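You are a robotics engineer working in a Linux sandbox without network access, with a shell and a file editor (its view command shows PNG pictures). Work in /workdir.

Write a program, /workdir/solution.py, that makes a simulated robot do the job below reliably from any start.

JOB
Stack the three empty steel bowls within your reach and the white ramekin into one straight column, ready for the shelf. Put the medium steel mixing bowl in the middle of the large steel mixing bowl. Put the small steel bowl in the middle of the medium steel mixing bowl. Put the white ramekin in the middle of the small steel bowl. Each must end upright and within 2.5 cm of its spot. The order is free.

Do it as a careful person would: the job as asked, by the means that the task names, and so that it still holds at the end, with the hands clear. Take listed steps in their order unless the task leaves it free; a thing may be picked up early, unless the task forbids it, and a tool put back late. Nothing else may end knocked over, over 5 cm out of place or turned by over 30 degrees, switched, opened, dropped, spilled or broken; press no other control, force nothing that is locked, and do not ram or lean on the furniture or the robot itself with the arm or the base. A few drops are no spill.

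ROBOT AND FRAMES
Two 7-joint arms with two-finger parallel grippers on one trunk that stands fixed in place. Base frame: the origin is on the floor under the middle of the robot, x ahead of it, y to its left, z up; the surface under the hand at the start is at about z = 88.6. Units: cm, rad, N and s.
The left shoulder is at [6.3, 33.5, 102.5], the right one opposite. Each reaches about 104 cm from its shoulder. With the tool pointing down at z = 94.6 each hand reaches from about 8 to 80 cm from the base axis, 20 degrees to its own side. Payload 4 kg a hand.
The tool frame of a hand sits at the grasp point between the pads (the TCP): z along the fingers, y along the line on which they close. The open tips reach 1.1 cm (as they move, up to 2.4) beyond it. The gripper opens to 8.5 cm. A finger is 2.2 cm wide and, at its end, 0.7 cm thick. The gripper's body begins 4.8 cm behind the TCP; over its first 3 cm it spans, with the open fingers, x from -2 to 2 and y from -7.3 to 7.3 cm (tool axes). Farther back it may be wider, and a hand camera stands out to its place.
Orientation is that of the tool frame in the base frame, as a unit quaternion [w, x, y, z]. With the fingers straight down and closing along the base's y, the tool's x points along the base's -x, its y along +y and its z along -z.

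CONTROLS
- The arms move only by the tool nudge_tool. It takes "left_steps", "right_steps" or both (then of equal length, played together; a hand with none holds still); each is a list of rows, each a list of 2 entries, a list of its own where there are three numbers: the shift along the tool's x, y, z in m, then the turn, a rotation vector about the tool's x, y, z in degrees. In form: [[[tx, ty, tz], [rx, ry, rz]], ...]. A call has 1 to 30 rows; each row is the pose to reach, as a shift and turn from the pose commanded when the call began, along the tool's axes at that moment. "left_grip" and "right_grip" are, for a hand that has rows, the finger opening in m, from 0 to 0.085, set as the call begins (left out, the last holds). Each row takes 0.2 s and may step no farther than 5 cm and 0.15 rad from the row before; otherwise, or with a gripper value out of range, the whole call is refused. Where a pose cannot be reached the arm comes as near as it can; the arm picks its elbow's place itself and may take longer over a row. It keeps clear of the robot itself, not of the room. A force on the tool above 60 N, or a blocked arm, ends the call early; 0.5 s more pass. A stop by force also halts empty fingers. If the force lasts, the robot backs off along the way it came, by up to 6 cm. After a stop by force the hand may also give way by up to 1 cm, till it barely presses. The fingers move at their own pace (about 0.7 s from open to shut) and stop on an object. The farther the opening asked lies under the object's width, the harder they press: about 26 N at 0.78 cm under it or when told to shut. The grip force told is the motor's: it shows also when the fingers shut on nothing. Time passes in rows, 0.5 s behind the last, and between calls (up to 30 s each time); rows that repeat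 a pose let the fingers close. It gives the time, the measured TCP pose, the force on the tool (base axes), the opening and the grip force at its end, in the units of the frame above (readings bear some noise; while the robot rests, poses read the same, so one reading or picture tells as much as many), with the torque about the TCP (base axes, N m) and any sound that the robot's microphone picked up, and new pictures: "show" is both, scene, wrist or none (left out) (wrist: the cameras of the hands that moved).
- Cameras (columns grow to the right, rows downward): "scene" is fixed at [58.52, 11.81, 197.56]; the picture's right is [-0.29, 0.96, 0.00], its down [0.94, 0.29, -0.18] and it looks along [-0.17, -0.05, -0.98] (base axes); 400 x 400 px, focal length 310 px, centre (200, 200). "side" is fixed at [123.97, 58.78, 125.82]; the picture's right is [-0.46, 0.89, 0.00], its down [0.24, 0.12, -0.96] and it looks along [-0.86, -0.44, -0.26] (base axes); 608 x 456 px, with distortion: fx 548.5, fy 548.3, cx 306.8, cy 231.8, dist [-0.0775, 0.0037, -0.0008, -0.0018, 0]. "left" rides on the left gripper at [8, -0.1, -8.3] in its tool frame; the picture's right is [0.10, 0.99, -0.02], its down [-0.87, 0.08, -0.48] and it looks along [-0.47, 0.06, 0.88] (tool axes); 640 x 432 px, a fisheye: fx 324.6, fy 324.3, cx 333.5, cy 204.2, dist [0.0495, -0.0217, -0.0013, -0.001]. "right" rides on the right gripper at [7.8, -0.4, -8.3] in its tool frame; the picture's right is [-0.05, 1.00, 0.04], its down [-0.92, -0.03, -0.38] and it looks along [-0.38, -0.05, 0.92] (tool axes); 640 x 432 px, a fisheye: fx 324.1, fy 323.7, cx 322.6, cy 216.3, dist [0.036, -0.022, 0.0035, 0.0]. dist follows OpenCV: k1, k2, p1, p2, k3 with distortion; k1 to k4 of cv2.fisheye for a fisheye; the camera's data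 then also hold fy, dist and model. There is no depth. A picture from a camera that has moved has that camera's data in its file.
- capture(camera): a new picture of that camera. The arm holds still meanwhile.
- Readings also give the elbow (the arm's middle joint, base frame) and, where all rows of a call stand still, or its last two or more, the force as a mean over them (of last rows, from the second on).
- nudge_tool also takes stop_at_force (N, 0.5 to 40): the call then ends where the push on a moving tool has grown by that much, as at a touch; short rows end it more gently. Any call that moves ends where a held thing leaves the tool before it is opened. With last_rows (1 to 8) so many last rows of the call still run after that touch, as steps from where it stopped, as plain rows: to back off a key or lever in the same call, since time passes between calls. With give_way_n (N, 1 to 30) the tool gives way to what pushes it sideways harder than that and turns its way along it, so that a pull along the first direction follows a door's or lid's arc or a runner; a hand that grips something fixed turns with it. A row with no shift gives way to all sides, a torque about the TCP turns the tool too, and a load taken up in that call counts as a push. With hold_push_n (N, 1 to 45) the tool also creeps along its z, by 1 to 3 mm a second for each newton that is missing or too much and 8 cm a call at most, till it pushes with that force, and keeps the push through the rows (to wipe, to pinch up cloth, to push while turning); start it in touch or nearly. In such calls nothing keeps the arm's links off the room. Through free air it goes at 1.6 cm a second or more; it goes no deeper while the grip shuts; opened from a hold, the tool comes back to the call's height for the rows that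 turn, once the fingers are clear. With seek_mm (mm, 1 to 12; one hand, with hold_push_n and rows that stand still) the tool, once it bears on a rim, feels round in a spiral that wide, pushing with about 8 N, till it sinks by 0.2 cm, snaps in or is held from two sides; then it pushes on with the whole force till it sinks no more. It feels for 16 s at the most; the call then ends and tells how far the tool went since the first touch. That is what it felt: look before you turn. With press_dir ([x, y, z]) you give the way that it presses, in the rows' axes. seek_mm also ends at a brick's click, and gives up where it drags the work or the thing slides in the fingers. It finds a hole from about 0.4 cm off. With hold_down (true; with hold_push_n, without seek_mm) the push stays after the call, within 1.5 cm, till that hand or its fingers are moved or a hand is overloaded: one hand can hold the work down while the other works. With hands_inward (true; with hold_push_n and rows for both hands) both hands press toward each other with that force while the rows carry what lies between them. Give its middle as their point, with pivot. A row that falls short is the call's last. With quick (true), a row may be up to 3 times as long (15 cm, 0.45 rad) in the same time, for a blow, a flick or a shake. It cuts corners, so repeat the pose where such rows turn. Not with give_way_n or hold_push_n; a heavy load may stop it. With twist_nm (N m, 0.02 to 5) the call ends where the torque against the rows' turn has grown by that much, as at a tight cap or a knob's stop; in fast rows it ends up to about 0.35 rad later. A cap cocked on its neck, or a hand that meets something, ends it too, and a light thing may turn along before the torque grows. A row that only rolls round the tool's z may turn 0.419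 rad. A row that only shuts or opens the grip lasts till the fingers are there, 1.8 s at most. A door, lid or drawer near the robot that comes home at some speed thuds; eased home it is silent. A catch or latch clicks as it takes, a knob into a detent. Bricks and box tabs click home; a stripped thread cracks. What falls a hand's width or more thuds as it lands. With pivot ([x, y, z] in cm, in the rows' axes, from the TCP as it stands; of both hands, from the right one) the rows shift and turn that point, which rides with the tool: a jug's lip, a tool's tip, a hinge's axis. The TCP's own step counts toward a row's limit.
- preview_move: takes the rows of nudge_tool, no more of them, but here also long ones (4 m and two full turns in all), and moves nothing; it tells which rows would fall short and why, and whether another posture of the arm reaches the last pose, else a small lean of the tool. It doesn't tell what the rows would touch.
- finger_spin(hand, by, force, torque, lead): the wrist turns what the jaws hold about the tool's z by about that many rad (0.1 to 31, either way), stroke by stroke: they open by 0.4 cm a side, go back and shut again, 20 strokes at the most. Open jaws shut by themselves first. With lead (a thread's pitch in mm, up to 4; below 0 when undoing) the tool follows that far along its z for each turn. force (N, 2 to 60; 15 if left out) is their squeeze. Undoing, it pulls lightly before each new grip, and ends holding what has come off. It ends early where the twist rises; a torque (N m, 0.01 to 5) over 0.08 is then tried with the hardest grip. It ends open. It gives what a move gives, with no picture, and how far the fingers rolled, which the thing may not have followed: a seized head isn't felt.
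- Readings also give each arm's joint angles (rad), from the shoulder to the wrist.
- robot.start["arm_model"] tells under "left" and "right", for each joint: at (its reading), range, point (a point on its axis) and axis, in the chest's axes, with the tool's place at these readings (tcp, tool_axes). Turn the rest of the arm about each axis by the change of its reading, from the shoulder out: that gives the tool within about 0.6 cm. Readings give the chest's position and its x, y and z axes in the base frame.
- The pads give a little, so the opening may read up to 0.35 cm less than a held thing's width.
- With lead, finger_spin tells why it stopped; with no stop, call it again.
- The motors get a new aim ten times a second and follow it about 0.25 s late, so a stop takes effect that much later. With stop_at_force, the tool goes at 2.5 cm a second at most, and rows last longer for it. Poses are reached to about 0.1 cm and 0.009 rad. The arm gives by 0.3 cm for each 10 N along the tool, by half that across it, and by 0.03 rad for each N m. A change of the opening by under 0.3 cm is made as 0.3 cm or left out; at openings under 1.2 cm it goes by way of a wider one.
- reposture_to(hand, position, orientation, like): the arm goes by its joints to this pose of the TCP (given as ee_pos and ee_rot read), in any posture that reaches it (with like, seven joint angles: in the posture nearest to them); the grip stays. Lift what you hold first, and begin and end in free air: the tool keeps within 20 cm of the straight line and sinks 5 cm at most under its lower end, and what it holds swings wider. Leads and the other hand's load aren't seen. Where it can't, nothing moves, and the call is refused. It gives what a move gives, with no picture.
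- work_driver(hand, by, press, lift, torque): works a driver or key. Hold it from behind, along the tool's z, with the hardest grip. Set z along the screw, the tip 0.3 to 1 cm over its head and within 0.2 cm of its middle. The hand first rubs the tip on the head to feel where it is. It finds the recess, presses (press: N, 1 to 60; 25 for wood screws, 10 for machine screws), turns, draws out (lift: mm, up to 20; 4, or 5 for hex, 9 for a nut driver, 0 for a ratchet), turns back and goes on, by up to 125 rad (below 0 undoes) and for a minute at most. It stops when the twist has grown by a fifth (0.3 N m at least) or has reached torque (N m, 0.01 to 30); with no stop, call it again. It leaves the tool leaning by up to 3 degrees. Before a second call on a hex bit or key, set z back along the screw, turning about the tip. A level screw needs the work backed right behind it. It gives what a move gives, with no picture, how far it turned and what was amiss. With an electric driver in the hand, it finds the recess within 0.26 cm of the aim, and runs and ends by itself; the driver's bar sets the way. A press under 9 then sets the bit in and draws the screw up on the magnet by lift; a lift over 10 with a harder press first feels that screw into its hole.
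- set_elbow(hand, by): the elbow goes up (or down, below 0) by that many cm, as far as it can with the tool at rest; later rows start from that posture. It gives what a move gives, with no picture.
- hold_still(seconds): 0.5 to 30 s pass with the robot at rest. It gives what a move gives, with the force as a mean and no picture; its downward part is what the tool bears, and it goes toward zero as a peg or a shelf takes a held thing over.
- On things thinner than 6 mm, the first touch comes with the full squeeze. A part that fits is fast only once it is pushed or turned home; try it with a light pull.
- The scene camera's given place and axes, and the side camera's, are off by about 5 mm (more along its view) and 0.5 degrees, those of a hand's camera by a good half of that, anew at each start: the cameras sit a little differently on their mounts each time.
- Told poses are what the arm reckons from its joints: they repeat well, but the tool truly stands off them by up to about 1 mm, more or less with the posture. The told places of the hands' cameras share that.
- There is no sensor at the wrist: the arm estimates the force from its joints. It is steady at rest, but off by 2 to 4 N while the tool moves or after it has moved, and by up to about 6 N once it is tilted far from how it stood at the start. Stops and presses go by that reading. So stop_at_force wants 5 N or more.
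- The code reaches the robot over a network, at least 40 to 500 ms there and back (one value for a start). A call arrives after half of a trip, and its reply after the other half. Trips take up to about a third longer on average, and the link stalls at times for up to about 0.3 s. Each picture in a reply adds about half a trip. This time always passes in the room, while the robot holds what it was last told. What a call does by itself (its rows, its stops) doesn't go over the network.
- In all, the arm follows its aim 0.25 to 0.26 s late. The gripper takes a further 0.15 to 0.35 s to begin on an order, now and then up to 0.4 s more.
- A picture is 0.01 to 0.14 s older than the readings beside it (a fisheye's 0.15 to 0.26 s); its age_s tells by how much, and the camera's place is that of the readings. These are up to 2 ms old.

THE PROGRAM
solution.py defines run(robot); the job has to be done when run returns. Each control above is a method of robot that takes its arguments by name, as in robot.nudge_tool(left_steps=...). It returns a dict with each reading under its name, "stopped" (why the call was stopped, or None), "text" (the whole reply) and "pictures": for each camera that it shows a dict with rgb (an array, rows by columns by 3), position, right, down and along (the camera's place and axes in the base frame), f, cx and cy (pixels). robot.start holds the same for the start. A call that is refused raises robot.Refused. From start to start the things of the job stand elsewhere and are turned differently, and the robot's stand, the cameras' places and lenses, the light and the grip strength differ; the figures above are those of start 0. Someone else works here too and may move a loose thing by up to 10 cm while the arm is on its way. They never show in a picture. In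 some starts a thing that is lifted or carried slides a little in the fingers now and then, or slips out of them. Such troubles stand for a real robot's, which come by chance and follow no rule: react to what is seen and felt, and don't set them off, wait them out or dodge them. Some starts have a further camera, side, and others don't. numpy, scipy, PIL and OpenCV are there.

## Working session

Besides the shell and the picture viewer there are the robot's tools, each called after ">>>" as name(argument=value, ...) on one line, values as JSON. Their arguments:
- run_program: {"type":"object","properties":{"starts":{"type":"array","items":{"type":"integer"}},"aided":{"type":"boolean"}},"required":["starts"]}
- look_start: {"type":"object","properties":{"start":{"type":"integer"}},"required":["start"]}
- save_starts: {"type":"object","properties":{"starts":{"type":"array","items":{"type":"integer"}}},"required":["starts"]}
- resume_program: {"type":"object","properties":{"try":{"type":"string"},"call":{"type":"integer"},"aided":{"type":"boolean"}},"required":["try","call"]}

Start 0 reads:
time_s: 0.0
left_ee_pos: [45.72, 43.5, 113.11]
left_ee_rot: [0.002, 0.0, 1.0, 0.0]
left_force: [0.0, 0.0, 0.0]
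left_ft_torque: [0.0, 0.0, 0.0]
left_width: 8.51
left_gripper_force: 0.1
left_joint angles: [0.552, 0.368, 1.234, 1.351, -0.351, 1.656, -2.513]
left_elbow: [19.9, 25.6, 141.5]
right_ee_pos: [37.45, -3.7, 115.83]
right_ee_rot: [0.0, 0.0, 1.0, 0.0]
right_force: [0.0, 0.0, 0.0]
right_ft_torque: [0.0, 0.0, 0.0]
right_width: 8.51
right_gripper_force: 0.0
right_joint angles: [0.754, 0.283, 0.01, 1.164, -0.003, 1.695, 2.398]
right_elbow: [14.91, -25.31, 142.9]
chest position: [0.02, 0.0, 102.48]
chest axes: [[1.0, 0.0, 0.0], [0.0, 1.0, 0.0], [0.0, 0.0, 1.0]]
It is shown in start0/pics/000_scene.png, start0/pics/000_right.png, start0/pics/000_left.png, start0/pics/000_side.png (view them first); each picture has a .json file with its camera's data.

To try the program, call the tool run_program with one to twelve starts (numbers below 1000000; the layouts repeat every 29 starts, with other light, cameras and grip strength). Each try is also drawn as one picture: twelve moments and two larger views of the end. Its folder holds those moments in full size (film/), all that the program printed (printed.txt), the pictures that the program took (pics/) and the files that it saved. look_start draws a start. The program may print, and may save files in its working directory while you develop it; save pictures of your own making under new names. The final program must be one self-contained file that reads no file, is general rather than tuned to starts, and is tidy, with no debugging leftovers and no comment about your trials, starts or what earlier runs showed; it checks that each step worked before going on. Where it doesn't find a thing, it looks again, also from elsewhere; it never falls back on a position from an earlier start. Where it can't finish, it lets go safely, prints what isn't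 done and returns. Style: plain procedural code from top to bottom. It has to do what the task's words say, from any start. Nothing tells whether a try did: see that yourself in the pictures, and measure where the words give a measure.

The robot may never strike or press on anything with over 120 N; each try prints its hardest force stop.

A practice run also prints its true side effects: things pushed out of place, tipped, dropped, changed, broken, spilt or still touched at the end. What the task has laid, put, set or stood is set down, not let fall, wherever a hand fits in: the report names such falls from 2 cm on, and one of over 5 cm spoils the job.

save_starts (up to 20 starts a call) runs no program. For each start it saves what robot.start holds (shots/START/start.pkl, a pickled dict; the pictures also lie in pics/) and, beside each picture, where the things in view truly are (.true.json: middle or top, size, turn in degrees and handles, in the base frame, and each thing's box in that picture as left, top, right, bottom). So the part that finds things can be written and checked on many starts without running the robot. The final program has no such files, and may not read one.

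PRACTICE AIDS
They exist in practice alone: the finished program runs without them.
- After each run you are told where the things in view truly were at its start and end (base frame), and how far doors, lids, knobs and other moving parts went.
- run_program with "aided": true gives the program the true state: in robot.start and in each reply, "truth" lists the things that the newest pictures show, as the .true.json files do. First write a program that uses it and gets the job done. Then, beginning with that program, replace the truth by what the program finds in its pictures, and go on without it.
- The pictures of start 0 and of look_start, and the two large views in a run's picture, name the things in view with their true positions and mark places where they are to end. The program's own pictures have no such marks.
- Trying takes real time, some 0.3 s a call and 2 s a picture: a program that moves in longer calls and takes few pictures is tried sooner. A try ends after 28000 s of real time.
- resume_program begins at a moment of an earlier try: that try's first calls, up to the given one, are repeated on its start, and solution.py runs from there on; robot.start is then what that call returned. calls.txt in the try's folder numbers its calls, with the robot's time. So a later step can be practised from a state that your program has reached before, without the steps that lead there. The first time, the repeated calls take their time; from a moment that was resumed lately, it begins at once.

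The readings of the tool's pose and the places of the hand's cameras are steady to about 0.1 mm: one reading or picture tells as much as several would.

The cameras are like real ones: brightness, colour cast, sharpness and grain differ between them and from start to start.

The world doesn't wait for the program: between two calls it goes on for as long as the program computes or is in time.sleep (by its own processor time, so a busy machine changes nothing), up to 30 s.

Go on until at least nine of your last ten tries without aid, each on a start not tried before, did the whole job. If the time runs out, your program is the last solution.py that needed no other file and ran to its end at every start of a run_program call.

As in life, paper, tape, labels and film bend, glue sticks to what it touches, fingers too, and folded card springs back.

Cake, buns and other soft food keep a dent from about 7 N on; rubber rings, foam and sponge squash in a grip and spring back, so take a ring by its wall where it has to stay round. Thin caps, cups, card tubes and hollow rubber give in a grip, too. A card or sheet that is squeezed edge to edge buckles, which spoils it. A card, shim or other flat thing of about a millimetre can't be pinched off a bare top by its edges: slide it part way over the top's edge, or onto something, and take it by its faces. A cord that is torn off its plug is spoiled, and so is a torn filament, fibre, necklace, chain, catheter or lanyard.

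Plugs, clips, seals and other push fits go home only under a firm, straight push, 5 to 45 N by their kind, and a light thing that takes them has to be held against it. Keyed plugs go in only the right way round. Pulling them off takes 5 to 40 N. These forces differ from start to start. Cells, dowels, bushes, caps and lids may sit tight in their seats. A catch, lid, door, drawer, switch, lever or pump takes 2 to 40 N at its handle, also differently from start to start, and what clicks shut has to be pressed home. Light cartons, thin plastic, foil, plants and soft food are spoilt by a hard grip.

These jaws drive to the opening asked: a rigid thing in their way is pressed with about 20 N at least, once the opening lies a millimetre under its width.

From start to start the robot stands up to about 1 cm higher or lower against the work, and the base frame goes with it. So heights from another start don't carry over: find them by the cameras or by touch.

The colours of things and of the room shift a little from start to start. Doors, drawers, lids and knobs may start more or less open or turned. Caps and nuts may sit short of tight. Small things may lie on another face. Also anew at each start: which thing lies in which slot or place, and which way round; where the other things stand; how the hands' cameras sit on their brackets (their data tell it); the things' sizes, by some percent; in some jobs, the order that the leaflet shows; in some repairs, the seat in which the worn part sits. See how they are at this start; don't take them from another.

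```bash
cd /workdir; ls -laR . | head -50; cat start0/pics/*.json; nproc; python3 -c "import cv2, scipy, numpy; print(cv2.__version__, scipy.__version__, numpy.__version__)"; python3 --version; pip list 2>/dev/null
```

```text
.:
total 16
drwxr-xr-x  4 agent agent 4096 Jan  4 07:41 .
drwxr-xr-x 22 root  root  4096 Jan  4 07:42 ..
drwxr-xr-x  2 agent agent 4096 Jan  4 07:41 pics
drwxr-xr-x  3 agent agent 4096 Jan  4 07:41 start0

./pics:
total 8
drwxr-xr-x 2 agent agent 4096 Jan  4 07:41 .
drwxr-xr-x 4 agent agent 4096 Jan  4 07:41 ..

./start0:
total 12
drwxr-xr-x 3 agent agent 4096 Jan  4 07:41 .
drwxr-xr-x 4 agent agent 4096 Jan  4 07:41 ..
drwxr-xr-x 2 agent agent 4096 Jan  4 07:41 pics

./start0/pics:
total 1492
drwxr-xr-x 2 agent agent   4096 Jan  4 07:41 .
drwxr-xr-x 3 agent agent   4096 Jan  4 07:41 ..
-rw-r--r-- 1 agent agent    273 Jan  1  1970 000_left.json
-rw-r--r-- 1 agent agent 362655 Jan  1  1970 000_left.png
-rw-r--r-- 1 agent agent    267 Jan  1  1970 000_right.json
-rw-r--r-- 1 agent agent 424664 Jan  1  1970 000_right.png
-rw-r--r-- 1 agent agent    192 Jan  1  1970 000_scene.json
-rw-r--r-- 1 agent agent 297616 Jan  1  1970 000_scene.png
-rw-r--r-- 1 agent agent    276 Jan  1  1970 000_side.json
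-rw-r--r-- 1 agent agent 412828 Jan  1  1970 000_side.png
{"position": [37.55, 43.33, 121.41], "right": [-0.1027, 0.9946, 0.0163], "down": [0.8726, 0.0821, 0.4814], "along": [0.4774, 0.0636, -0.8763], "f": 324.6, "cx": 333.5, "cy": 204.2, "fy": 324.3, "dist": [0.0495, -0.0217, -0.0013, -0.001], "model": "fisheye", "age_s": 0.238}{"position": [29.81, -4.12, 124.15], "right": [0.0488, 0.9981, -0.0383], "down": [0.9244, -0.0306, 0.3802], "along": [0.3783, -0.054, -0.9241], "f": 324.1, "cx": 322.6, "cy": 216.3, "fy": 323.7, "dist": [0.036, -0.022, 0.0035, 0.0], "model": "fisheye", "age_s": 0.22}{"position": [58.52, 11.81, 197.56], "right": [-0.2928, 0.9562, 0.0], "down": [0.941, 0.2881, -0.1778], "along": [-0.17, -0.052, -0.9841], "f": 309.7, "cx": 200.0, "cy": 200.0, "age_s": 0.107}{"position": [123.97, 58.78, 125.82], "right": [-0.455, 0.8905, 0.0], "down": [0.2357, 0.1204, -0.9643], "along": [-0.8587, -0.4388, -0.2646], "f": 548.5, "cx": 306.8, "cy": 231.8, "fy": 548.3, "dist": [-0.0775, 0.0037, -0.0008, -0.0018, 0], "model": "radial", "age_s": 0.062}2
4.12.0 1.16.1 2.3.5
Python 3.13.15
```

View /workdir/start0/pics/000_scene.png

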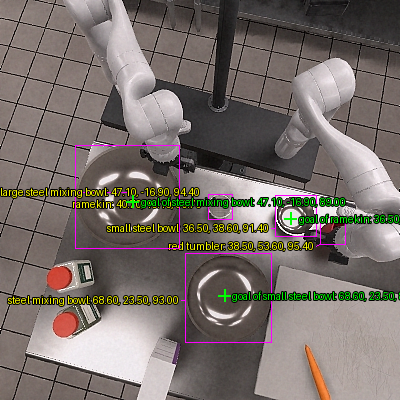

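View /workdir/start0/pics/000_right.png

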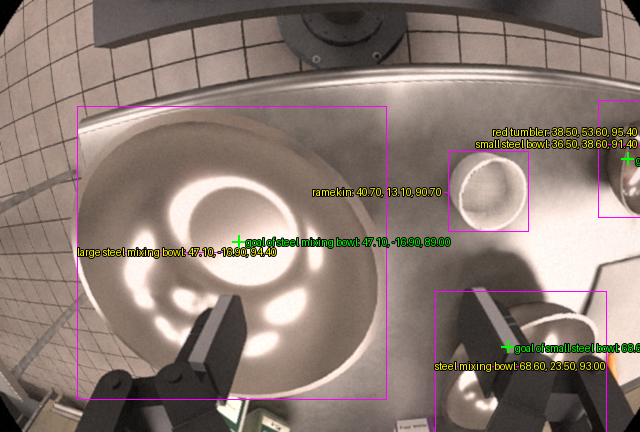

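View /workdir/start0/pics/000_left.png

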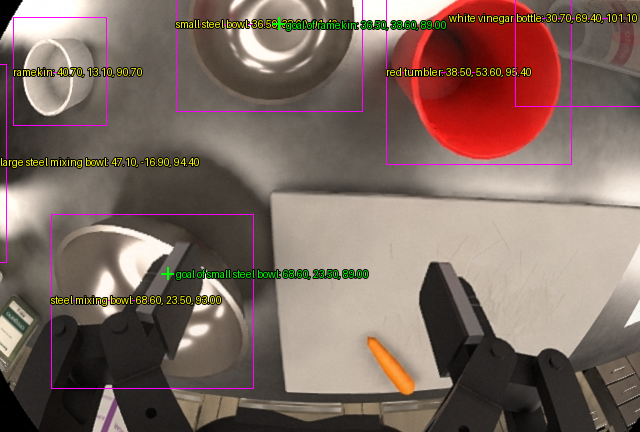

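View /workdir/start0/pics/000_side.png

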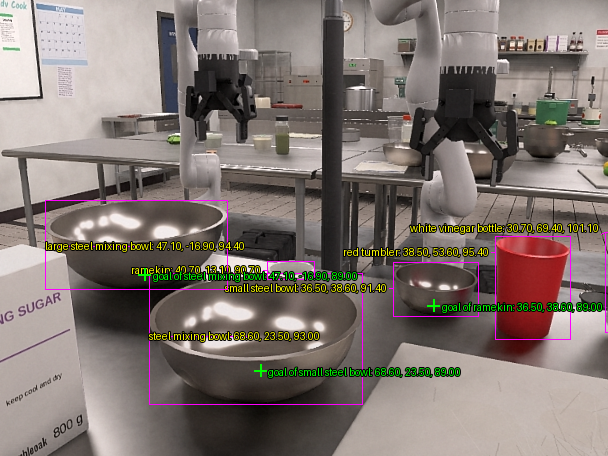

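>>> save_starts(starts=[0,1,2,3,4,5,6,7,8,9,10,11,12,13,14,15,16,17,18,19])

```text
shots/0: start.pkl, pics/000_scene.true.json, pics/000_right.true.json, pics/000_left.true.json, pics/000_side.true.json
shots/1: start.pkl, pics/000_scene.true.json, pics/000_right.true.json, pics/000_left.true.json, pics/000_side.true.json
shots/2: start.pkl, pics/000_scene.true.json, pics/000_right.true.json, pics/000_left.true.json, pics/000_side.true.json
shots/3: start.pkl, pics/000_scene.true.json, pics/000_right.true.json, pics/000_left.true.json, pics/000_side.true.json
shots/4: start.pkl, pics/000_scene.true.json, pics/000_right.true.json, pics/000_left.true.json, pics/000_side.true.json
shots/5: start.pkl, pics/000_scene.true.json, pics/000_right.true.json, pics/000_left.true.json, pics/000_side.true.json
shots/6: start.pkl, pics/000_scene.true.json, pics/000_right.true.json, pics/000_left.true.json, pics/000_side.true.json
shots/7: start.pkl, pics/000_scene.true.json, pics/000_right.true.json, pics/000_left.true.json, pics/000_side.true.json
shots/8: start.pkl, pics/000_scene.true.json, pics/000_right.true.json, pics/000_left.true.json, pics/000_side.true.json
shots/9: start.pkl, pics/000_scene.true.json, pics/000_right.true.json, pics/000_left.true.json, pics/000_side.true.json
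shots/10: start.pkl, pics/000_scene.true.json, pics/000_right.true.json, pics/000_left.true.json, pics/000_side.true.json
shots/11: start.pkl, pics/000_scene.true.json, pics/000_right.true.json, pics/000_left.true.json, pics/000_side.true.json
shots/12: start.pkl, pics/000_scene.true.json, pics/000_right.true.json, pics/000_left.true.json, pics/000_side.true.json
shots/13: start.pkl, pics/000_scene.true.json, pics/000_right.true.json, pics/000_left.true.json, pics/000_side.true.json
shots/14: start.pkl, pics/000_scene.true.json, pics/000_right.true.json, pics/000_left.true.json, pics/000_side.true.json
shots/15: start.pkl, pics/000_scene.true.json, pics/000_right.true.json, pics/000_left.true.json, pics/000_side.true.json
shots/16: start.pkl, pics/000_scene.true.json, pics/000_right.true.json, pics/000_left.true.json, pics/000_side.true.json
shots/17: start.pkl, pics/000_scene.true.json, pics/000_right.true.json, pics/000_left.true.json, pics/000_side.true.json
shots/18: start.pkl, pics/000_scene.true.json, pics/000_right.true.json, pics/000_left.true.json, pics/000_side.true.json
shots/19: start.pkl, pics/000_scene.true.json, pics/000_right.true.json, pics/000_left.true.json, pics/000_side.true.json
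```

```bash
cd /workdir; ls shots/0 shots/0/pics; cat shots/0/pics/000_scene.true.json; echo; cat shots/0/pics/000_side.true.json; python3 -c "
import pickle
s=pickle.load(open('shots/0/start.pkl','rb'))
for k,v in s.items():
    if k=='pictures':
        for c,p in v.items(): print(c,{a:(b if a!='rgb' else b.shape) for a,b in p.items()})
    else: print(k,repr(v))
"
```

```text
shots/0:
pics
start.pkl

shots/0/pics:
000_left.json
000_left.png
000_left.true.json
000_right.json
000_right.png
000_right.true.json
000_scene.json
000_scene.png
000_scene.true.json
000_side.json
000_side.png
000_side.true.json
{"time_s": 0.0, "things": [{"name": "steel mixing bowl", "centre": [68.6, 23.5, 93.0], "size": [25.8, 24.5, 8.9], "yaw": -99.0, "tilt": 0, "foot_top_z": [88.6, 97.5], "handles": [[66.5, 10.8, 96.4]], "box": [185, 253, 271, 342]}, {"name": "line bowl", "top": [47.1, -16.9, 89.0], "size": [12.7, 12.7], "yaw": -166.0}, {"name": "small steel bowl", "centre": [36.5, 38.6, 91.4], "size": [13.4, 13.4, 5.5], "yaw": 73.0, "tilt": 0, "foot_top_z": [88.6, 94.2], "handles": [[38.4, 45.0, 93.1]], "box": [275, 195, 316, 236]}, {"name": "bowl m", "top": [68.6, 23.5, 89.0], "size": [9.6, 9.6], "yaw": -99.0}, {"name": "ramekin", "centre": [40.7, 13.1, 90.7], "size": [8.6, 8.1, 4.2], "yaw": -27.0, "tilt": 0, "foot_top_z": [88.6, 92.8], "box": [208, 194, 232, 219]}, {"name": "bowl s", "top": [36.5, 38.6, 89.0], "size": [5.3, 5.3], "yaw": 73.0}, {"name": "red tumbler", "centre": [38.5, 53.6, 95.4], "size": [10.4, 10.4, 13.5], "yaw": 166.0, "tilt": 0, "foot_top_z": [88.6, 102.1], "box": [320, 217, 345, 244]}, {"name": "large steel mixing bowl", "centre": [47.1, -16.9, 94.4], "size": [32.5, 32.5, 11.6], "yaw": -166.0, "tilt": 0, "foot_top_z": [88.6, 100.2], "handles": [[31.4, -20.8, 99.1]],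 "box": [75, 145, 179, 248]}, {"name": "white vinegar bottle", "centre": [30.7, 69.4, 101.1], "size": [7.3, 7.3, 24.9], "yaw": -142.0, "tilt": 0, "foot_top_z": [88.6, 113.5]}]}
{"time_s": 0.0, "things": [{"name": "steel mixing bowl", "centre": [68.6, 23.5, 93.0], "size": [25.8, 24.5, 8.9], "yaw": -99.0, "tilt": 0, "foot_top_z": [88.6, 97.5], "handles": [[66.5, 10.8, 96.4]], "box": [149, 273, 362, 404]}, {"name": "line bowl", "top": [47.1, -16.9, 89.0], "size": [12.7, 12.7], "yaw": -166.0}, {"name": "small steel bowl", "centre": [36.5, 38.6, 91.4], "size": [13.4, 13.4, 5.5], "yaw": 73.0, "tilt": 0, "foot_top_z": [88.6, 94.2], "handles": [[38.4, 45.0, 93.1]], "box": [393, 262, 478, 316]}, {"name": "bowl m", "top": [68.6, 23.5, 89.0], "size": [9.6, 9.6], "yaw": -99.0}, {"name": "ramekin", "centre": [40.7, 13.1, 90.7], "size": [8.6, 8.1, 4.2], "yaw": -27.0, "tilt": 0, "foot_top_z": [88.6, 92.8], "box": [267, 261, 314, 279]}, {"name": "bowl s", "top": [36.5, 38.6, 89.0], "size": [5.3, 5.3], "yaw": 73.0}, {"name": "red tumbler", "centre": [38.5, 53.6, 95.4], "size": [10.4, 10.4, 13.5], "yaw": 166.0, "tilt": 0, "foot_top_z": [88.6, 102.1], "box": [495, 236, 570, 339]}, {"name": "large steel mixing bowl", "centre": [47.1, -16.9, 94.4], "size": [32.5, 32.5, 11.6], "yaw": -166.0, "tilt": 0, "foot_top_z": [88.6, 100.2], "handles": [[31.4, -20.8, 99.1]], "box": [45, 200, 227, 289]}, {"name": "white vinegar bottle", "centre": [30.7, 69.4, 101.1], "size": [7.3, 7.3, 24.9], "yaw": -142.0, "tilt": 0, "foot_top_z": [88.6, 113.5], "box": [605, 232, 620, 332]}]}stopped None
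text 'time_s: 0.0\nleft_ee_pos: [45.72, 43.5, 113.11]\nleft_ee_rot: [0.002, 0.0, 1.0, 0.0]\nleft_force: [0.0, 0.0, 0.0]\nleft_ft_torque: [0.0, 0.0, 0.0]\nleft_width: 8.51\nleft_gripper_force: 0.1\nleft_joint angles: [0.552, 0.368, 1.234, 1.351, -0.351, 1.656, -2.513]\nleft_elbow: [19.9, 25.6, 141.5]\nright_ee_pos: [37.45, -3.7, 115.83]\nright_ee_rot: [0.0, 0.0, 1.0, 0.0]\nright_force: [0.0, 0.0, 0.0]\nright_ft_torque: [0.0, 0.0, 0.0]\nright_width: 8.51\nright_gripper_force: 0.0\nright_joint angles: [0.754, 0.283, 0.01, 1.164, -0.003, 1.695, 2.398]\nright_elbow: [14.91, -25.31, 142.9]\nchest position: [0.02, 0.0, 102.48]\nchest axes: [[1.0, 0.0, 0.0], [0.0, 1.0, 0.0], [0.0, 0.0, 1.0]]'
time_s 0.0
left_ee_pos [45.72, 43.5, 113.11]
left_ee_rot [0.002, 0.0, 1.0, 0.0]
left_force [0.0, 0.0, 0.0]
left_ft_torque [0.0, 0.0, 0.0]
left_width 8.51
left_gripper_force 0.1
left_joint angles [0.552, 0.368, 1.234, 1.351, -0.351, 1.656, -2.513]
left_elbow [19.9, 25.6, 141.5]
right_ee_pos [37.45, -3.7, 115.83]
right_ee_rot [0.0, 0.0, 1.0, 0.0]
right_force [0.0, 0.0, 0.0]
right_ft_torque [0.0, 0.0, 0.0]
right_width 8.51
right_gripper_force 0.0
right_joint angles [0.754, 0.283, 0.01, 1.164, -0.003, 1.695, 2.398]
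right_elbow [14.91, -25.31, 142.9]
chest position [0.02, 0.0, 102.48]
chest axes [[1.0, 0.0, 0.0], [0.0, 1.0, 0.0], [0.0, 0.0, 1.0]]
scene {'position': array([ 58.52,  11.81, 197.56]), 'right': array([-0.2928,  0.9562,  0.    ]), 'down': array([ 0.941 ,  0.2881, -0.1778]), 'along': array([-0.17  , -0.052 , -0.9841]), 'f': 309.7, 'cx': 200.0, 'cy': 200.0, 'age_s': 0.107, 'rgb': (400, 400, 3)}
right {'position': array([ 29.81,  -4.12, 124.15]), 'right': array([ 0.0488,  0.9981, -0.0383]), 'down': array([ 0.9244, -0.0306,  0.3802]), 'along': array([ 0.3783, -0.054 , -0.9241]), 'f': 324.1, 'cx': 322.6, 'cy': 216.3, 'fy': 323.7, 'dist': array([ 0.036 , -0.022 ,  0.0035,  0.    ]), 'model': 'fisheye', 'age_s': 0.22, 'rgb': (432, 640, 3)}
left {'position': array([ 37.55,  43.33, 121.41]), 'right': array([-0.1027,  0.9946,  0.0163]), 'down': array([0.8726, 0.0821, 0.4814]), 'along': array([ 0.4774,  0.0636, -0.8763]), 'f': 324.6, 'cx': 333.5, 'cy': 204.2, 'fy': 324.3, 'dist': array([ 0.0495, -0.0217, -0.0013, -0.001 ]), 'model': 'fisheye', 'age_s': 0.238, 'rgb': (432, 640, 3)}
side {'position': array([123.97,  58.78, 125.82]), 'right': array([-0.455 ,  0.8905,  0.    ]), 'down': array([ 0.2357,  0.1204, -0.9643]), 'along': array([-0.8587, -0.4388, -0.2646]), 'f': 548.5, 'cx': 306.8, 'cy': 231.8, 'fy': 548.3, 'dist': array([-0.0775,  0.0037, -0.0008, -0.0018,  0.    ]), 'model': 'radial', 'age_s': 0.062, 'rgb': (456, 608, 3)}
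arm_model {'left': {'at': [0.55065, 0.36809, 1.23342, 1.35054, -0.35064, 1.65597, -2.51327], 'range': [[-3.05433, 3.05433], [-2.19911, 2.19911], [-3.05433, 3.05433], [0.03491, 2.53073], [-3.05433, 3.05433], [-2.04204, 2.04204], [-3.05433, 3.05433]], 'point': [[6.0, 33.0, -12.84], [6.28, 33.46, 0.0], [13.07, 30.04, 19.63], [19.89, 25.6, 39.04], [37.05, 37.34, 40.65], [45.59, 43.53, 41.58], [45.66, 43.51, 24.83]], 'axis': [[0.0, 0.0, -1.0], [0.5233, 0.8522, 0.0], [0.3067, -0.1883, 0.933], [-0.5771, 0.7427, 0.3396], [0.8056, 0.5859, 0.0877], [-0.588, 0.8089, -0.0027], [0.0037, -0.0006, -1.0]], 'slides': [False, False, False, False, False, False, False], 'tcp': [45.72, 43.5, 10.63], 'tool_axes': [[-1.0, -0.0003, -0.0037], [-0.0003, 1.0, -0.0006], [0.0037, -0.0006, -1.0]]}, 'right': {'at': [0.75416, 0.28292, 0.0103, 1.16379, -0.00297, 1.69384, 2.39738], 'range': [[-3.05433, 3.05433], [-2.19911, 2.19911], [-3.05433, 3.05433], [0.03491, 2.53073], [-3.05433, 3.05433], [-2.04204, 2.04204], [-3.05433, 3.05433]], 'point': [[6.0, -33.0, -12.84], [6.37, -33.39, 0.0], [11.09, -29.83, 20.2], [14.94, -25.34, 40.4], [29.71, -10.86, 42.98], [37.43, -3.72, 44.29], [37.43, -3.69, 27.54]], 'axis': [[0.0, 0.0, 1.0], [-0.6847, 0.7288, 0.0], [-0.2035, -0.1912, -0.9602], [-0.6775, 0.7355, -0.0029], [-0.7296, -0.6726, -0.1238], [-0.6778, 0.7352, 0.0001], [-0.0007, -0.0008, 1.0]], 'slides': [False, False, False, False, False, False, False], 'tcp': [37.44, -3.68, 13.34], 'tool_axes': [[-1.0, -0.0005, -0.0007], [-0.0005, 1.0, 0.0008], [0.0007, 0.0008, -1.0]]}}
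```

```bash
cd /workdir; cat > tab.py <<'E'
import json,glob,pickle,sys,os
for s in sorted(int(x) for x in os.listdir('shots')):
    T={}
    for f in glob.glob(f'shots/{s}/pics/*.true.json'):
        for t in json.load(open(f))['things']: T[t['name']]=t
    st=pickle.load(open(f'shots/{s}/start.pkl','rb'))
    print('==',s,list(st['pictures']),st['pictures']['scene']['position'],st['pictures']['scene']['f'],st['left_ee_pos'],st['right_ee_pos'],st['chest position'])
    for n,t in sorted(T.items()):
        if 'centre' in t: print('   ',n,t['centre'],t['size'],t['yaw'],t['foot_top_z'])
E
python3 tab.py
python3 -c "
import pickle,numpy as np
from PIL import Image
ims=[pickle.load(open(f'shots/{s}/start.pkl','rb'))['pictures']['scene']['rgb'] for s in range(20)]
for k in range(2):
    a=ims[k*12:k*12+12]; a+= [a[0]*0]*(12-len(a))
    Image.fromarray(np.vstack([np.hstack(a[i*4:i*4+4]) for i in range(3)])).save(f'pics/scenes{k}.png')
"
```

```text
== 0 ['scene', 'right', 'left', 'side'] [ 58.52  11.81 197.56] 309.7 [45.72, 43.5, 113.11] [37.45, -3.7, 115.83] [0.02, 0.0, 102.48]
    large steel mixing bowl [47.1, -16.9, 94.4] [32.5, 32.5, 11.6] -166.0 [88.6, 100.2]
    ramekin [40.7, 13.1, 90.7] [8.6, 8.1, 4.2] -27.0 [88.6, 92.8]
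    red tumbler [38.5, 53.6, 95.4] [10.4, 10.4, 13.5] 166.0 [88.6, 102.1]
    small steel bowl [36.5, 38.6, 91.4] [13.4, 13.4, 5.5] 73.0 [88.6, 94.2]
    steel mixing bowl [68.6, 23.5, 93.0] [25.8, 24.5, 8.9] -99.0 [88.6, 97.5]
    white vinegar bottle [30.7, 69.4, 101.1] [7.3, 7.3, 24.9] -142.0 [88.6, 113.5]
== 1 ['scene', 'right', 'left', 'side'] [ 55.27 -20.37 195.99] 407.1 [43.28, 15.56, 114.18] [38.89, -24.59, 118.27] [0.01, 0.01, 102.49]
    garlic powder jar [76.9, -38.6, 100.1] [8.1, 6.6, 20.8] -130.0 [89.7, 110.5]
    large steel mixing bowl [49.1, -34.8, 95.5] [32.5, 32.5, 11.6] 173.0 [89.7, 101.3]
    ramekin [36.2, -6.5, 91.9] [8.6, 8.1, 4.2] 36.0 [89.7, 94.0]
    red tumbler [41.0, 36.0, 96.5] [10.4, 10.4, 13.5] 125.0 [89.7, 103.3]
    small steel bowl [37.7, 9.9, 92.5] [13.4, 13.4, 5.5] 169.0 [89.7, 95.3]
    steel mixing bowl [62.5, -1.7, 94.2] [25.8, 24.5, 8.9] -104.0 [89.7, 98.6]
    white vinegar bottle [45.3, 54.4, 101.9] [7.3, 7.3, 24.4] 122.0 [89.7, 114.1]
== 2 ['scene', 'right', 'left', 'side'] [ 47.58 -19.09 193.2 ] 317.0 [42.04, 18.49, 113.33] [43.27, -15.55, 113.33] [-0.02, 0.01, 102.48]
    large steel mixing bowl [46.7, -23.7, 94.7] [32.5, 32.5, 11.6] 16.0 [88.9, 100.5]
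    ramekin [49.5, 1.0, 91.0] [8.6, 8.1, 4.2] -164.0 [88.9, 93.1]
    red tumbler [40.2, 38.5, 95.6] [10.4, 10.4, 13.5] 147.0 [88.9, 102.4]
    small steel bowl [44.4, 21.0, 91.6] [13.4, 13.4, 5.5] 63.0 [88.9, 94.4]
    steel mixing bowl [72.6, 8.7, 93.3] [25.8, 24.5, 8.9] 172.0 [88.9, 97.7]
    white vinegar bottle [39.5, 59.7, 101.5] [7.5, 7.5, 25.2] 148.0 [88.9, 114.1]
== 3 ['scene', 'right', 'left', 'side'] [ 73.75  13.93 197.17] 363.4 [31.34, 33.64, 121.88] [45.96, 0.49, 114.02] [-0.02, 0.0, 102.49]
    garlic powder jar [79.2, -23.9, 98.9] [8.7, 6.8, 18.6] -124.0 [89.5, 108.2]
    large steel mixing bowl [46.4, -10.4, 95.3] [32.5, 32.5, 11.6] -167.0 [89.5, 101.1]
    ramekin [31.2, 13.2, 91.7] [8.6, 8.1, 4.2] 22.0 [89.5, 93.8]
    red tumbler [36.6, 54.8, 96.3] [10.4, 10.4, 13.5] -157.0 [89.5, 103.1]
    small steel bowl [32.5, 36.8, 92.3] [13.4, 13.4, 5.5] -12.0 [89.5, 95.1]
    steel mixing bowl [75.1, 24.6, 94.0] [25.8, 24.5, 8.9] -88.0 [89.5, 98.4]
    white vinegar bottle [36.8, 69.8, 102.6] [7.3, 7.3, 26.1] -159.0 [89.5, 115.6]
== 4 ['scene', 'right', 'left', 'side'] [ 44.06 -15.29 192.22] 410.3 [34.08, 15.91, 117.18] [34.37, -15.13, 117.69] [-0.02, -0.0, 102.48]
    large steel mixing bowl [48.9, -25.2, 94.5] [32.5, 32.5, 11.6] 8.0 [88.7, 100.3]
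    ramekin [32.2, 0.2, 90.8] [8.6, 8.1, 4.2] -143.0 [88.7, 93.0]
    red tumbler [40.7, 43.4, 95.5] [10.4, 10.4, 13.5] -163.0 [88.7, 102.3]
    small steel bowl [34.5, 20.3, 91.5] [13.4, 13.4, 5.5] 168.0 [88.7, 94.3]
    steel mixing bowl [58.4, 5.9, 93.2] [25.8, 24.5, 8.9] -7.0 [88.7, 97.6]
== 5 ['scene', 'right', 'left', 'side'] [ 73.49 -32.81 196.73] 377.6 [35.44, 12.61, 122.28] [39.5, -23.54, 114.43] [0.01, -0.0, 102.49]
    garlic powder jar [76.4, -38.4, 100.4] [8.6, 6.6, 20.9] -78.0 [90.0, 110.8]
    large steel mixing bowl [52.5, -29.9, 95.8] [32.5, 32.5, 11.6] -172.0 [90.0, 101.5]
    ramekin [37.2, -4.9, 92.1] [8.6, 8.1, 4.2] -164.0 [90.0, 94.2]
    red tumbler [45.5, 39.4, 96.7] [10.4, 10.4, 13.5] 172.0 [90.0, 103.5]
    small steel bowl [46.3, 14.5, 92.7] [13.4, 13.4, 5.5] -174.0 [90.0, 95.5]
    steel mixing bowl [74.7, 2.4, 94.4] [25.8, 24.5, 8.9] -163.0 [90.0, 98.8]
== 6 ['scene', 'right', 'left', 'side'] [ 41.86 -11.55 195.29] 336.0 [34.04, 15.98, 117.81] [36.03, -11.04, 117.18] [-0.01, -0.02, 102.47]
    large steel mixing bowl [54.7, -24.8, 94.3] [32.5, 32.5, 11.6] 79.0 [88.5, 100.1]
    ramekin [43.4, 2.4, 90.7] [8.6, 8.1, 4.2] -73.0 [88.5, 92.8]
    red tumbler [37.4, 36.2, 95.3] [10.4, 10.4, 13.5] -138.0 [88.5, 102.1]
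    small steel bowl [42.0, 19.8, 91.3] [13.4, 13.4, 5.5] 18.0 [88.5, 94.1]
    steel mixing bowl [66.4, 14.2, 93.0] [25.8, 24.5, 8.9] -180.0 [88.5, 97.4]
== 7 ['scene', 'right', 'left', 'side'] [ 66.65  13.04 193.1 ] 417.5 [35.21, 29.57, 120.11] [37.44, -3.65, 113.26] [-0.02, -0.0, 102.49]
    large steel mixing bowl [54.3, -16.7, 94.6] [32.5, 32.5, 11.6] 160.0 [88.8, 100.4]
    ramekin [48.1, 18.8, 90.9] [8.6, 8.1, 4.2] -14.0 [88.8, 93.0]
    red tumbler [43.8, 50.6, 95.6] [10.4, 10.4, 13.5] -160.0 [88.8, 102.3]
    small steel bowl [43.3, 32.3, 91.6] [13.4, 13.4, 5.5] 92.0 [88.8, 94.3]
    steel mixing bowl [67.3, 21.8, 93.2] [25.8, 24.5, 8.9] -179.0 [88.8, 97.6]
    white vinegar bottle [42.0, 63.3, 101.1] [7.5, 7.5, 24.6] 180.0 [88.8, 113.4]
== 8 ['scene', 'right', 'left', 'side'] [ 67.5   -7.59 194.8 ] 403.2 [39.99, 22.67, 113.27] [36.26, -10.05, 120.13] [0.01, 0.02, 102.47]
    large steel mixing bowl [52.5, -23.8, 94.6] [32.5, 32.5, 11.6] -170.0 [88.8, 100.4]
    ramekin [38.6, -3.1, 90.9] [8.6, 8.1, 4.2] -85.0 [88.8, 93.0]
    red tumbler [35.2, 35.7, 95.6] [10.4, 10.4, 13.5] -126.0 [88.8, 102.3]
    small steel bowl [38.2, 18.8, 91.6] [13.4, 13.4, 5.5] -150.0 [88.8, 94.4]
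    steel mixing bowl [68.0, 9.6, 93.2] [25.8, 24.5, 8.9] -9.0 [88.8, 97.7]
    white vinegar bottle [39.3, 61.4, 101.2] [7.6, 7.6, 24.8] 155.0 [88.8, 113.6]
== 9 ['scene', 'right', 'left', 'side'] [ 64.63 -24.55 193.04] 381.0 [35.96, 10.96, 121.85] [34.91, -13.97, 117.52] [0.02, 0.01, 102.48]
    large steel mixing bowl [45.0, -32.0, 95.2] [32.5, 32.5, 11.6] -91.0 [89.4, 101.0]
    ramekin [34.9, 1.6, 91.5] [8.6, 8.1, 4.2] 155.0 [89.4, 93.6]
    red tumbler [41.1, 34.5, 96.2] [10.4, 10.4, 13.5] -176.0 [89.4, 102.9]
    small steel bowl [39.2, 14.5, 92.2] [13.4, 13.4, 5.5] 97.0 [89.4, 95.0]
    steel mixing bowl [62.5, 0.2, 93.8] [25.8, 24.5, 8.9] 160.0 [89.4, 98.3]
== 10 ['scene', 'right', 'left', 'side'] [ 58.67 -14.37 197.37] 348.6 [32.56, 18.98, 119.38] [37.34, -4.7, 112.82] [-0.0, -0.01, 102.47]
    large steel mixing bowl [47.2, -16.1, 94.2] [32.5, 32.5, 11.6] 93.0 [88.4, 100.0]
    ramekin [42.1, 13.6, 90.5] [8.6, 8.1, 4.2] 80.0 [88.4, 92.6]
    red tumbler [40.4, 45.1, 95.1] [10.4, 10.4, 13.5] -151.0 [88.4, 101.9]
    small steel bowl [39.4, 31.0, 91.2] [13.4, 13.4, 5.5] 11.0 [88.4, 93.9]
    steel mixing bowl [84.1, 13.5, 92.8] [25.8, 24.5, 8.9] -9.0 [88.4, 97.2]
== 11 ['scene', 'right', 'left', 'side'] [ 58.8   -6.34 196.59] 433.3 [33.9, 16.15, 116.82] [34.01, -16.1, 120.38] [-0.01, 0.01, 102.48]
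    large steel mixing bowl [46.8, -24.7, 95.4] [32.5, 32.5, 11.6] -176.0 [89.6, 101.2]
    ramekin [38.2, 2.3, 91.7] [8.6, 8.1, 4.2] -11.0 [89.6, 93.8]
    red tumbler [45.3, 38.9, 96.3] [10.4, 10.4, 13.5] 154.0 [89.6, 103.1]
    small steel bowl [41.9, 17.2, 92.4] [13.4, 13.4, 5.5] 118.0 [89.6, 95.1]
    steel mixing bowl [66.1, 9.3, 94.0] [25.8, 24.5, 8.9] 172.0 [89.6, 98.4]
== 12 ['scene', 'right', 'left', 'side'] [ 54.21   1.45 195.99] 371.0 [34.26, 15.53, 118.99] [41.65, -19.52, 112.73] [0.01, -0.01, 102.47]
    garlic powder jar [77.2, -29.7, 98.4] [9.4, 7.2, 20.2] -143.0 [88.2, 108.5]
    large steel mixing bowl [45.5, -25.7, 94.0] [32.5, 32.5, 11.6] -65.0 [88.2, 99.8]
    ramekin [32.6, 1.8, 90.4] [8.6, 8.1, 4.2] 125.0 [88.2, 92.5]
    red tumbler [35.2, 32.8, 95.0] [10.4, 10.4, 13.5] 171.0 [88.2, 101.8]
    small steel bowl [34.5, 17.9, 91.0] [13.4, 13.4, 5.5] -20.0 [88.2, 93.8]
    steel mixing bowl [60.1, 8.2, 92.7] [25.8, 24.5, 8.9] 165.0 [88.2, 97.1]
== 13 ['scene', 'right', 'left', 'side'] [ 67.61   5.07 192.84] 332.6 [42.13, 18.51, 115.13] [40.71, -21.44, 115.21] [0.01, 0.0, 102.46]
    garlic powder jar [73.9, -40.7, 98.3] [9.0, 6.5, 19.5] -90.0 [88.6, 108.1]
    large steel mixing bowl [46.5, -28.7, 94.4] [32.5, 32.5, 11.6] -88.0 [88.6, 100.2]
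    ramekin [48.1, -1.2, 90.7] [8.6, 8.1, 4.2] 95.0 [88.6, 92.8]
    red tumbler [40.9, 40.8, 95.4] [10.4, 10.4, 13.5] -168.0 [88.6, 102.1]
    small steel bowl [44.9, 19.0, 91.4] [13.4, 13.4, 5.5] -68.0 [88.6, 94.1]
    steel mixing bowl [74.5, 4.2, 93.0] [25.8, 24.5, 8.9] 177.0 [88.6, 97.5]
== 14 ['scene', 'right', 'left', 'side'] [ 75.98 -25.18 188.87] 376.4 [34.35, 15.37, 118.19] [43.72, -14.39, 114.29] [0.01, -0.0, 102.49]
    large steel mixing bowl [56.7, -25.2, 95.5] [32.5, 32.5, 11.6] -167.0 [89.7, 101.3]
    ramekin [41.0, 0.7, 91.9] [8.6, 8.1, 4.2] 117.0 [89.7, 94.0]
    red tumbler [37.8, 37.9, 96.5] [10.4, 10.4, 13.5] 159.0 [89.7, 103.3]
    small steel bowl [44.0, 22.7, 92.5] [13.4, 13.4, 5.5] 75.0 [89.7, 95.3]
    steel mixing bowl [71.3, 9.5, 94.2] [25.8, 24.5, 8.9] 12.0 [89.7, 98.6]
== 15 ['scene', 'right', 'left', 'side'] [ 69.24  -9.14 197.59] 406.2 [38.32, 25.34, 117.22] [37.1, -6.01, 116.96] [0.01, -0.01, 102.49]
    large steel mixing bowl [42.5, -27.5, 95.6] [32.5, 32.5, 11.6] 101.0 [89.8, 101.4]
    ramekin [34.3, 10.8, 92.0] [8.6, 8.1, 4.2] 92.0 [89.8, 94.1]
    red tumbler [46.6, 43.6, 96.6] [10.4, 10.4, 13.5] -146.0 [89.8, 103.4]
    small steel bowl [43.8, 24.6, 92.6] [13.4, 13.4, 5.5] 6.0 [89.8, 95.4]
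    steel mixing bowl [65.1, 13.9, 94.3] [25.8, 24.5, 8.9] -180.0 [89.8, 98.7]
    white vinegar bottle [40.9, 63.1, 102.3] [7.6, 7.6, 24.9] 136.0 [89.8, 114.8]
== 16 ['scene', 'right', 'left', 'side'] [ 54.96  -5.64 190.85] 414.0 [31.59, 20.41, 123.5] [37.3, -4.81, 115.64] [-0.01, 0.0, 102.47]
    large steel mixing bowl [54.4, -13.3, 93.8] [32.5, 32.5, 11.6] 165.0 [88.0, 99.6]
    ramekin [45.9, 17.6, 90.1] [8.6, 8.1, 4.2] 74.0 [88.0, 92.2]
    red tumbler [40.0, 50.9, 94.8] [10.4, 10.4, 13.5] -179.0 [88.0, 101.5]
    small steel bowl [38.9, 35.8, 90.8] [13.4, 13.4, 5.5] 87.0 [88.0, 93.5]
    steel mixing bowl [67.1, 16.8, 92.4] [25.8, 24.5, 8.9] 102.0 [88.0, 96.9]
== 17 ['scene', 'right', 'left', 'side'] [ 53.59  -4.42 198.69] 366.3 [32.95, 32.02, 121.69] [37.04, -6.59, 119.08] [0.01, 0.01, 102.47]
    large steel mixing bowl [47.9, -17.1, 93.8] [32.5, 32.5, 11.6] -172.0 [88.0, 99.6]
    ramekin [31.3, 14.5, 90.1] [8.6, 8.1, 4.2] 111.0 [88.0, 92.2]
    red tumbler [36.3, 51.6, 94.8] [10.4, 10.4, 13.5] 161.0 [88.0, 101.5]
    small steel bowl [33.7, 29.9, 90.8] [13.4, 13.4, 5.5] 14.0 [88.0, 93.5]
    steel mixing bowl [59.5, 25.2, 92.4] [25.8, 24.5, 8.9] -158.0 [88.0, 96.9]
    white vinegar bottle [35.1, 67.7, 99.8] [7.6, 7.6, 23.7] -177.0 [88.0, 111.7]
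== 18 ['scene', 'right', 'left', 'side'] [ 57.67   8.39 196.29] 365.3 [33.72, 31.3, 118.07] [37.54, -2.34, 113.66] [-0.01, 0.02, 102.46]
    large steel mixing bowl [56.2, -12.4, 95.1] [32.5, 32.5, 11.6] -106.0 [89.3, 100.8]
    ramekin [45.7, 16.0, 91.4] [8.6, 8.1, 4.2] -113.0 [89.3, 93.5]
    red tumbler [46.9, 50.7, 96.0] [10.4, 10.4, 13.5] -122.0 [89.3, 102.8]
    small steel bowl [39.6, 32.2, 92.0] [13.4, 13.4, 5.5] -66.0 [89.3, 94.8]
    steel mixing bowl [67.7, 20.6, 93.7] [25.8, 24.5, 8.9] 167.0 [89.3, 98.1]
    white vinegar bottle [47.1, 69.0, 101.3] [7.2, 7.2, 24.0] -178.0 [89.3, 113.3]
== 19 ['scene', 'right', 'left', 'side'] [ 72.82 -30.99 190.42] 372.3 [36.21, 10.22, 113.86] [39.82, -22.88, 113.95] [-0.0, 0.0, 102.48]
    garlic powder jar [73.4, -35.2, 98.5] [8.7, 7.0, 18.2] -77.0 [89.4, 107.7]
    large steel mixing bowl [41.6, -31.2, 95.2] [32.5, 32.5, 11.6] 90.0 [89.4, 101.0]
    ramekin [40.9, -6.8, 91.5] [8.6, 8.1, 4.2] -163.0 [89.4, 93.7]
    red tumbler [36.2, 39.5, 96.2] [10.4, 10.4, 13.5] -134.0 [89.4, 103.0]
    small steel bowl [39.5, 10.9, 92.2] [13.4, 13.4, 5.5] 172.0 [89.4, 95.0]
    steel mixing bowl [65.4, 1.8, 93.9] [25.8, 24.5, 8.9] 12.0 [89.4, 98.3]
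```

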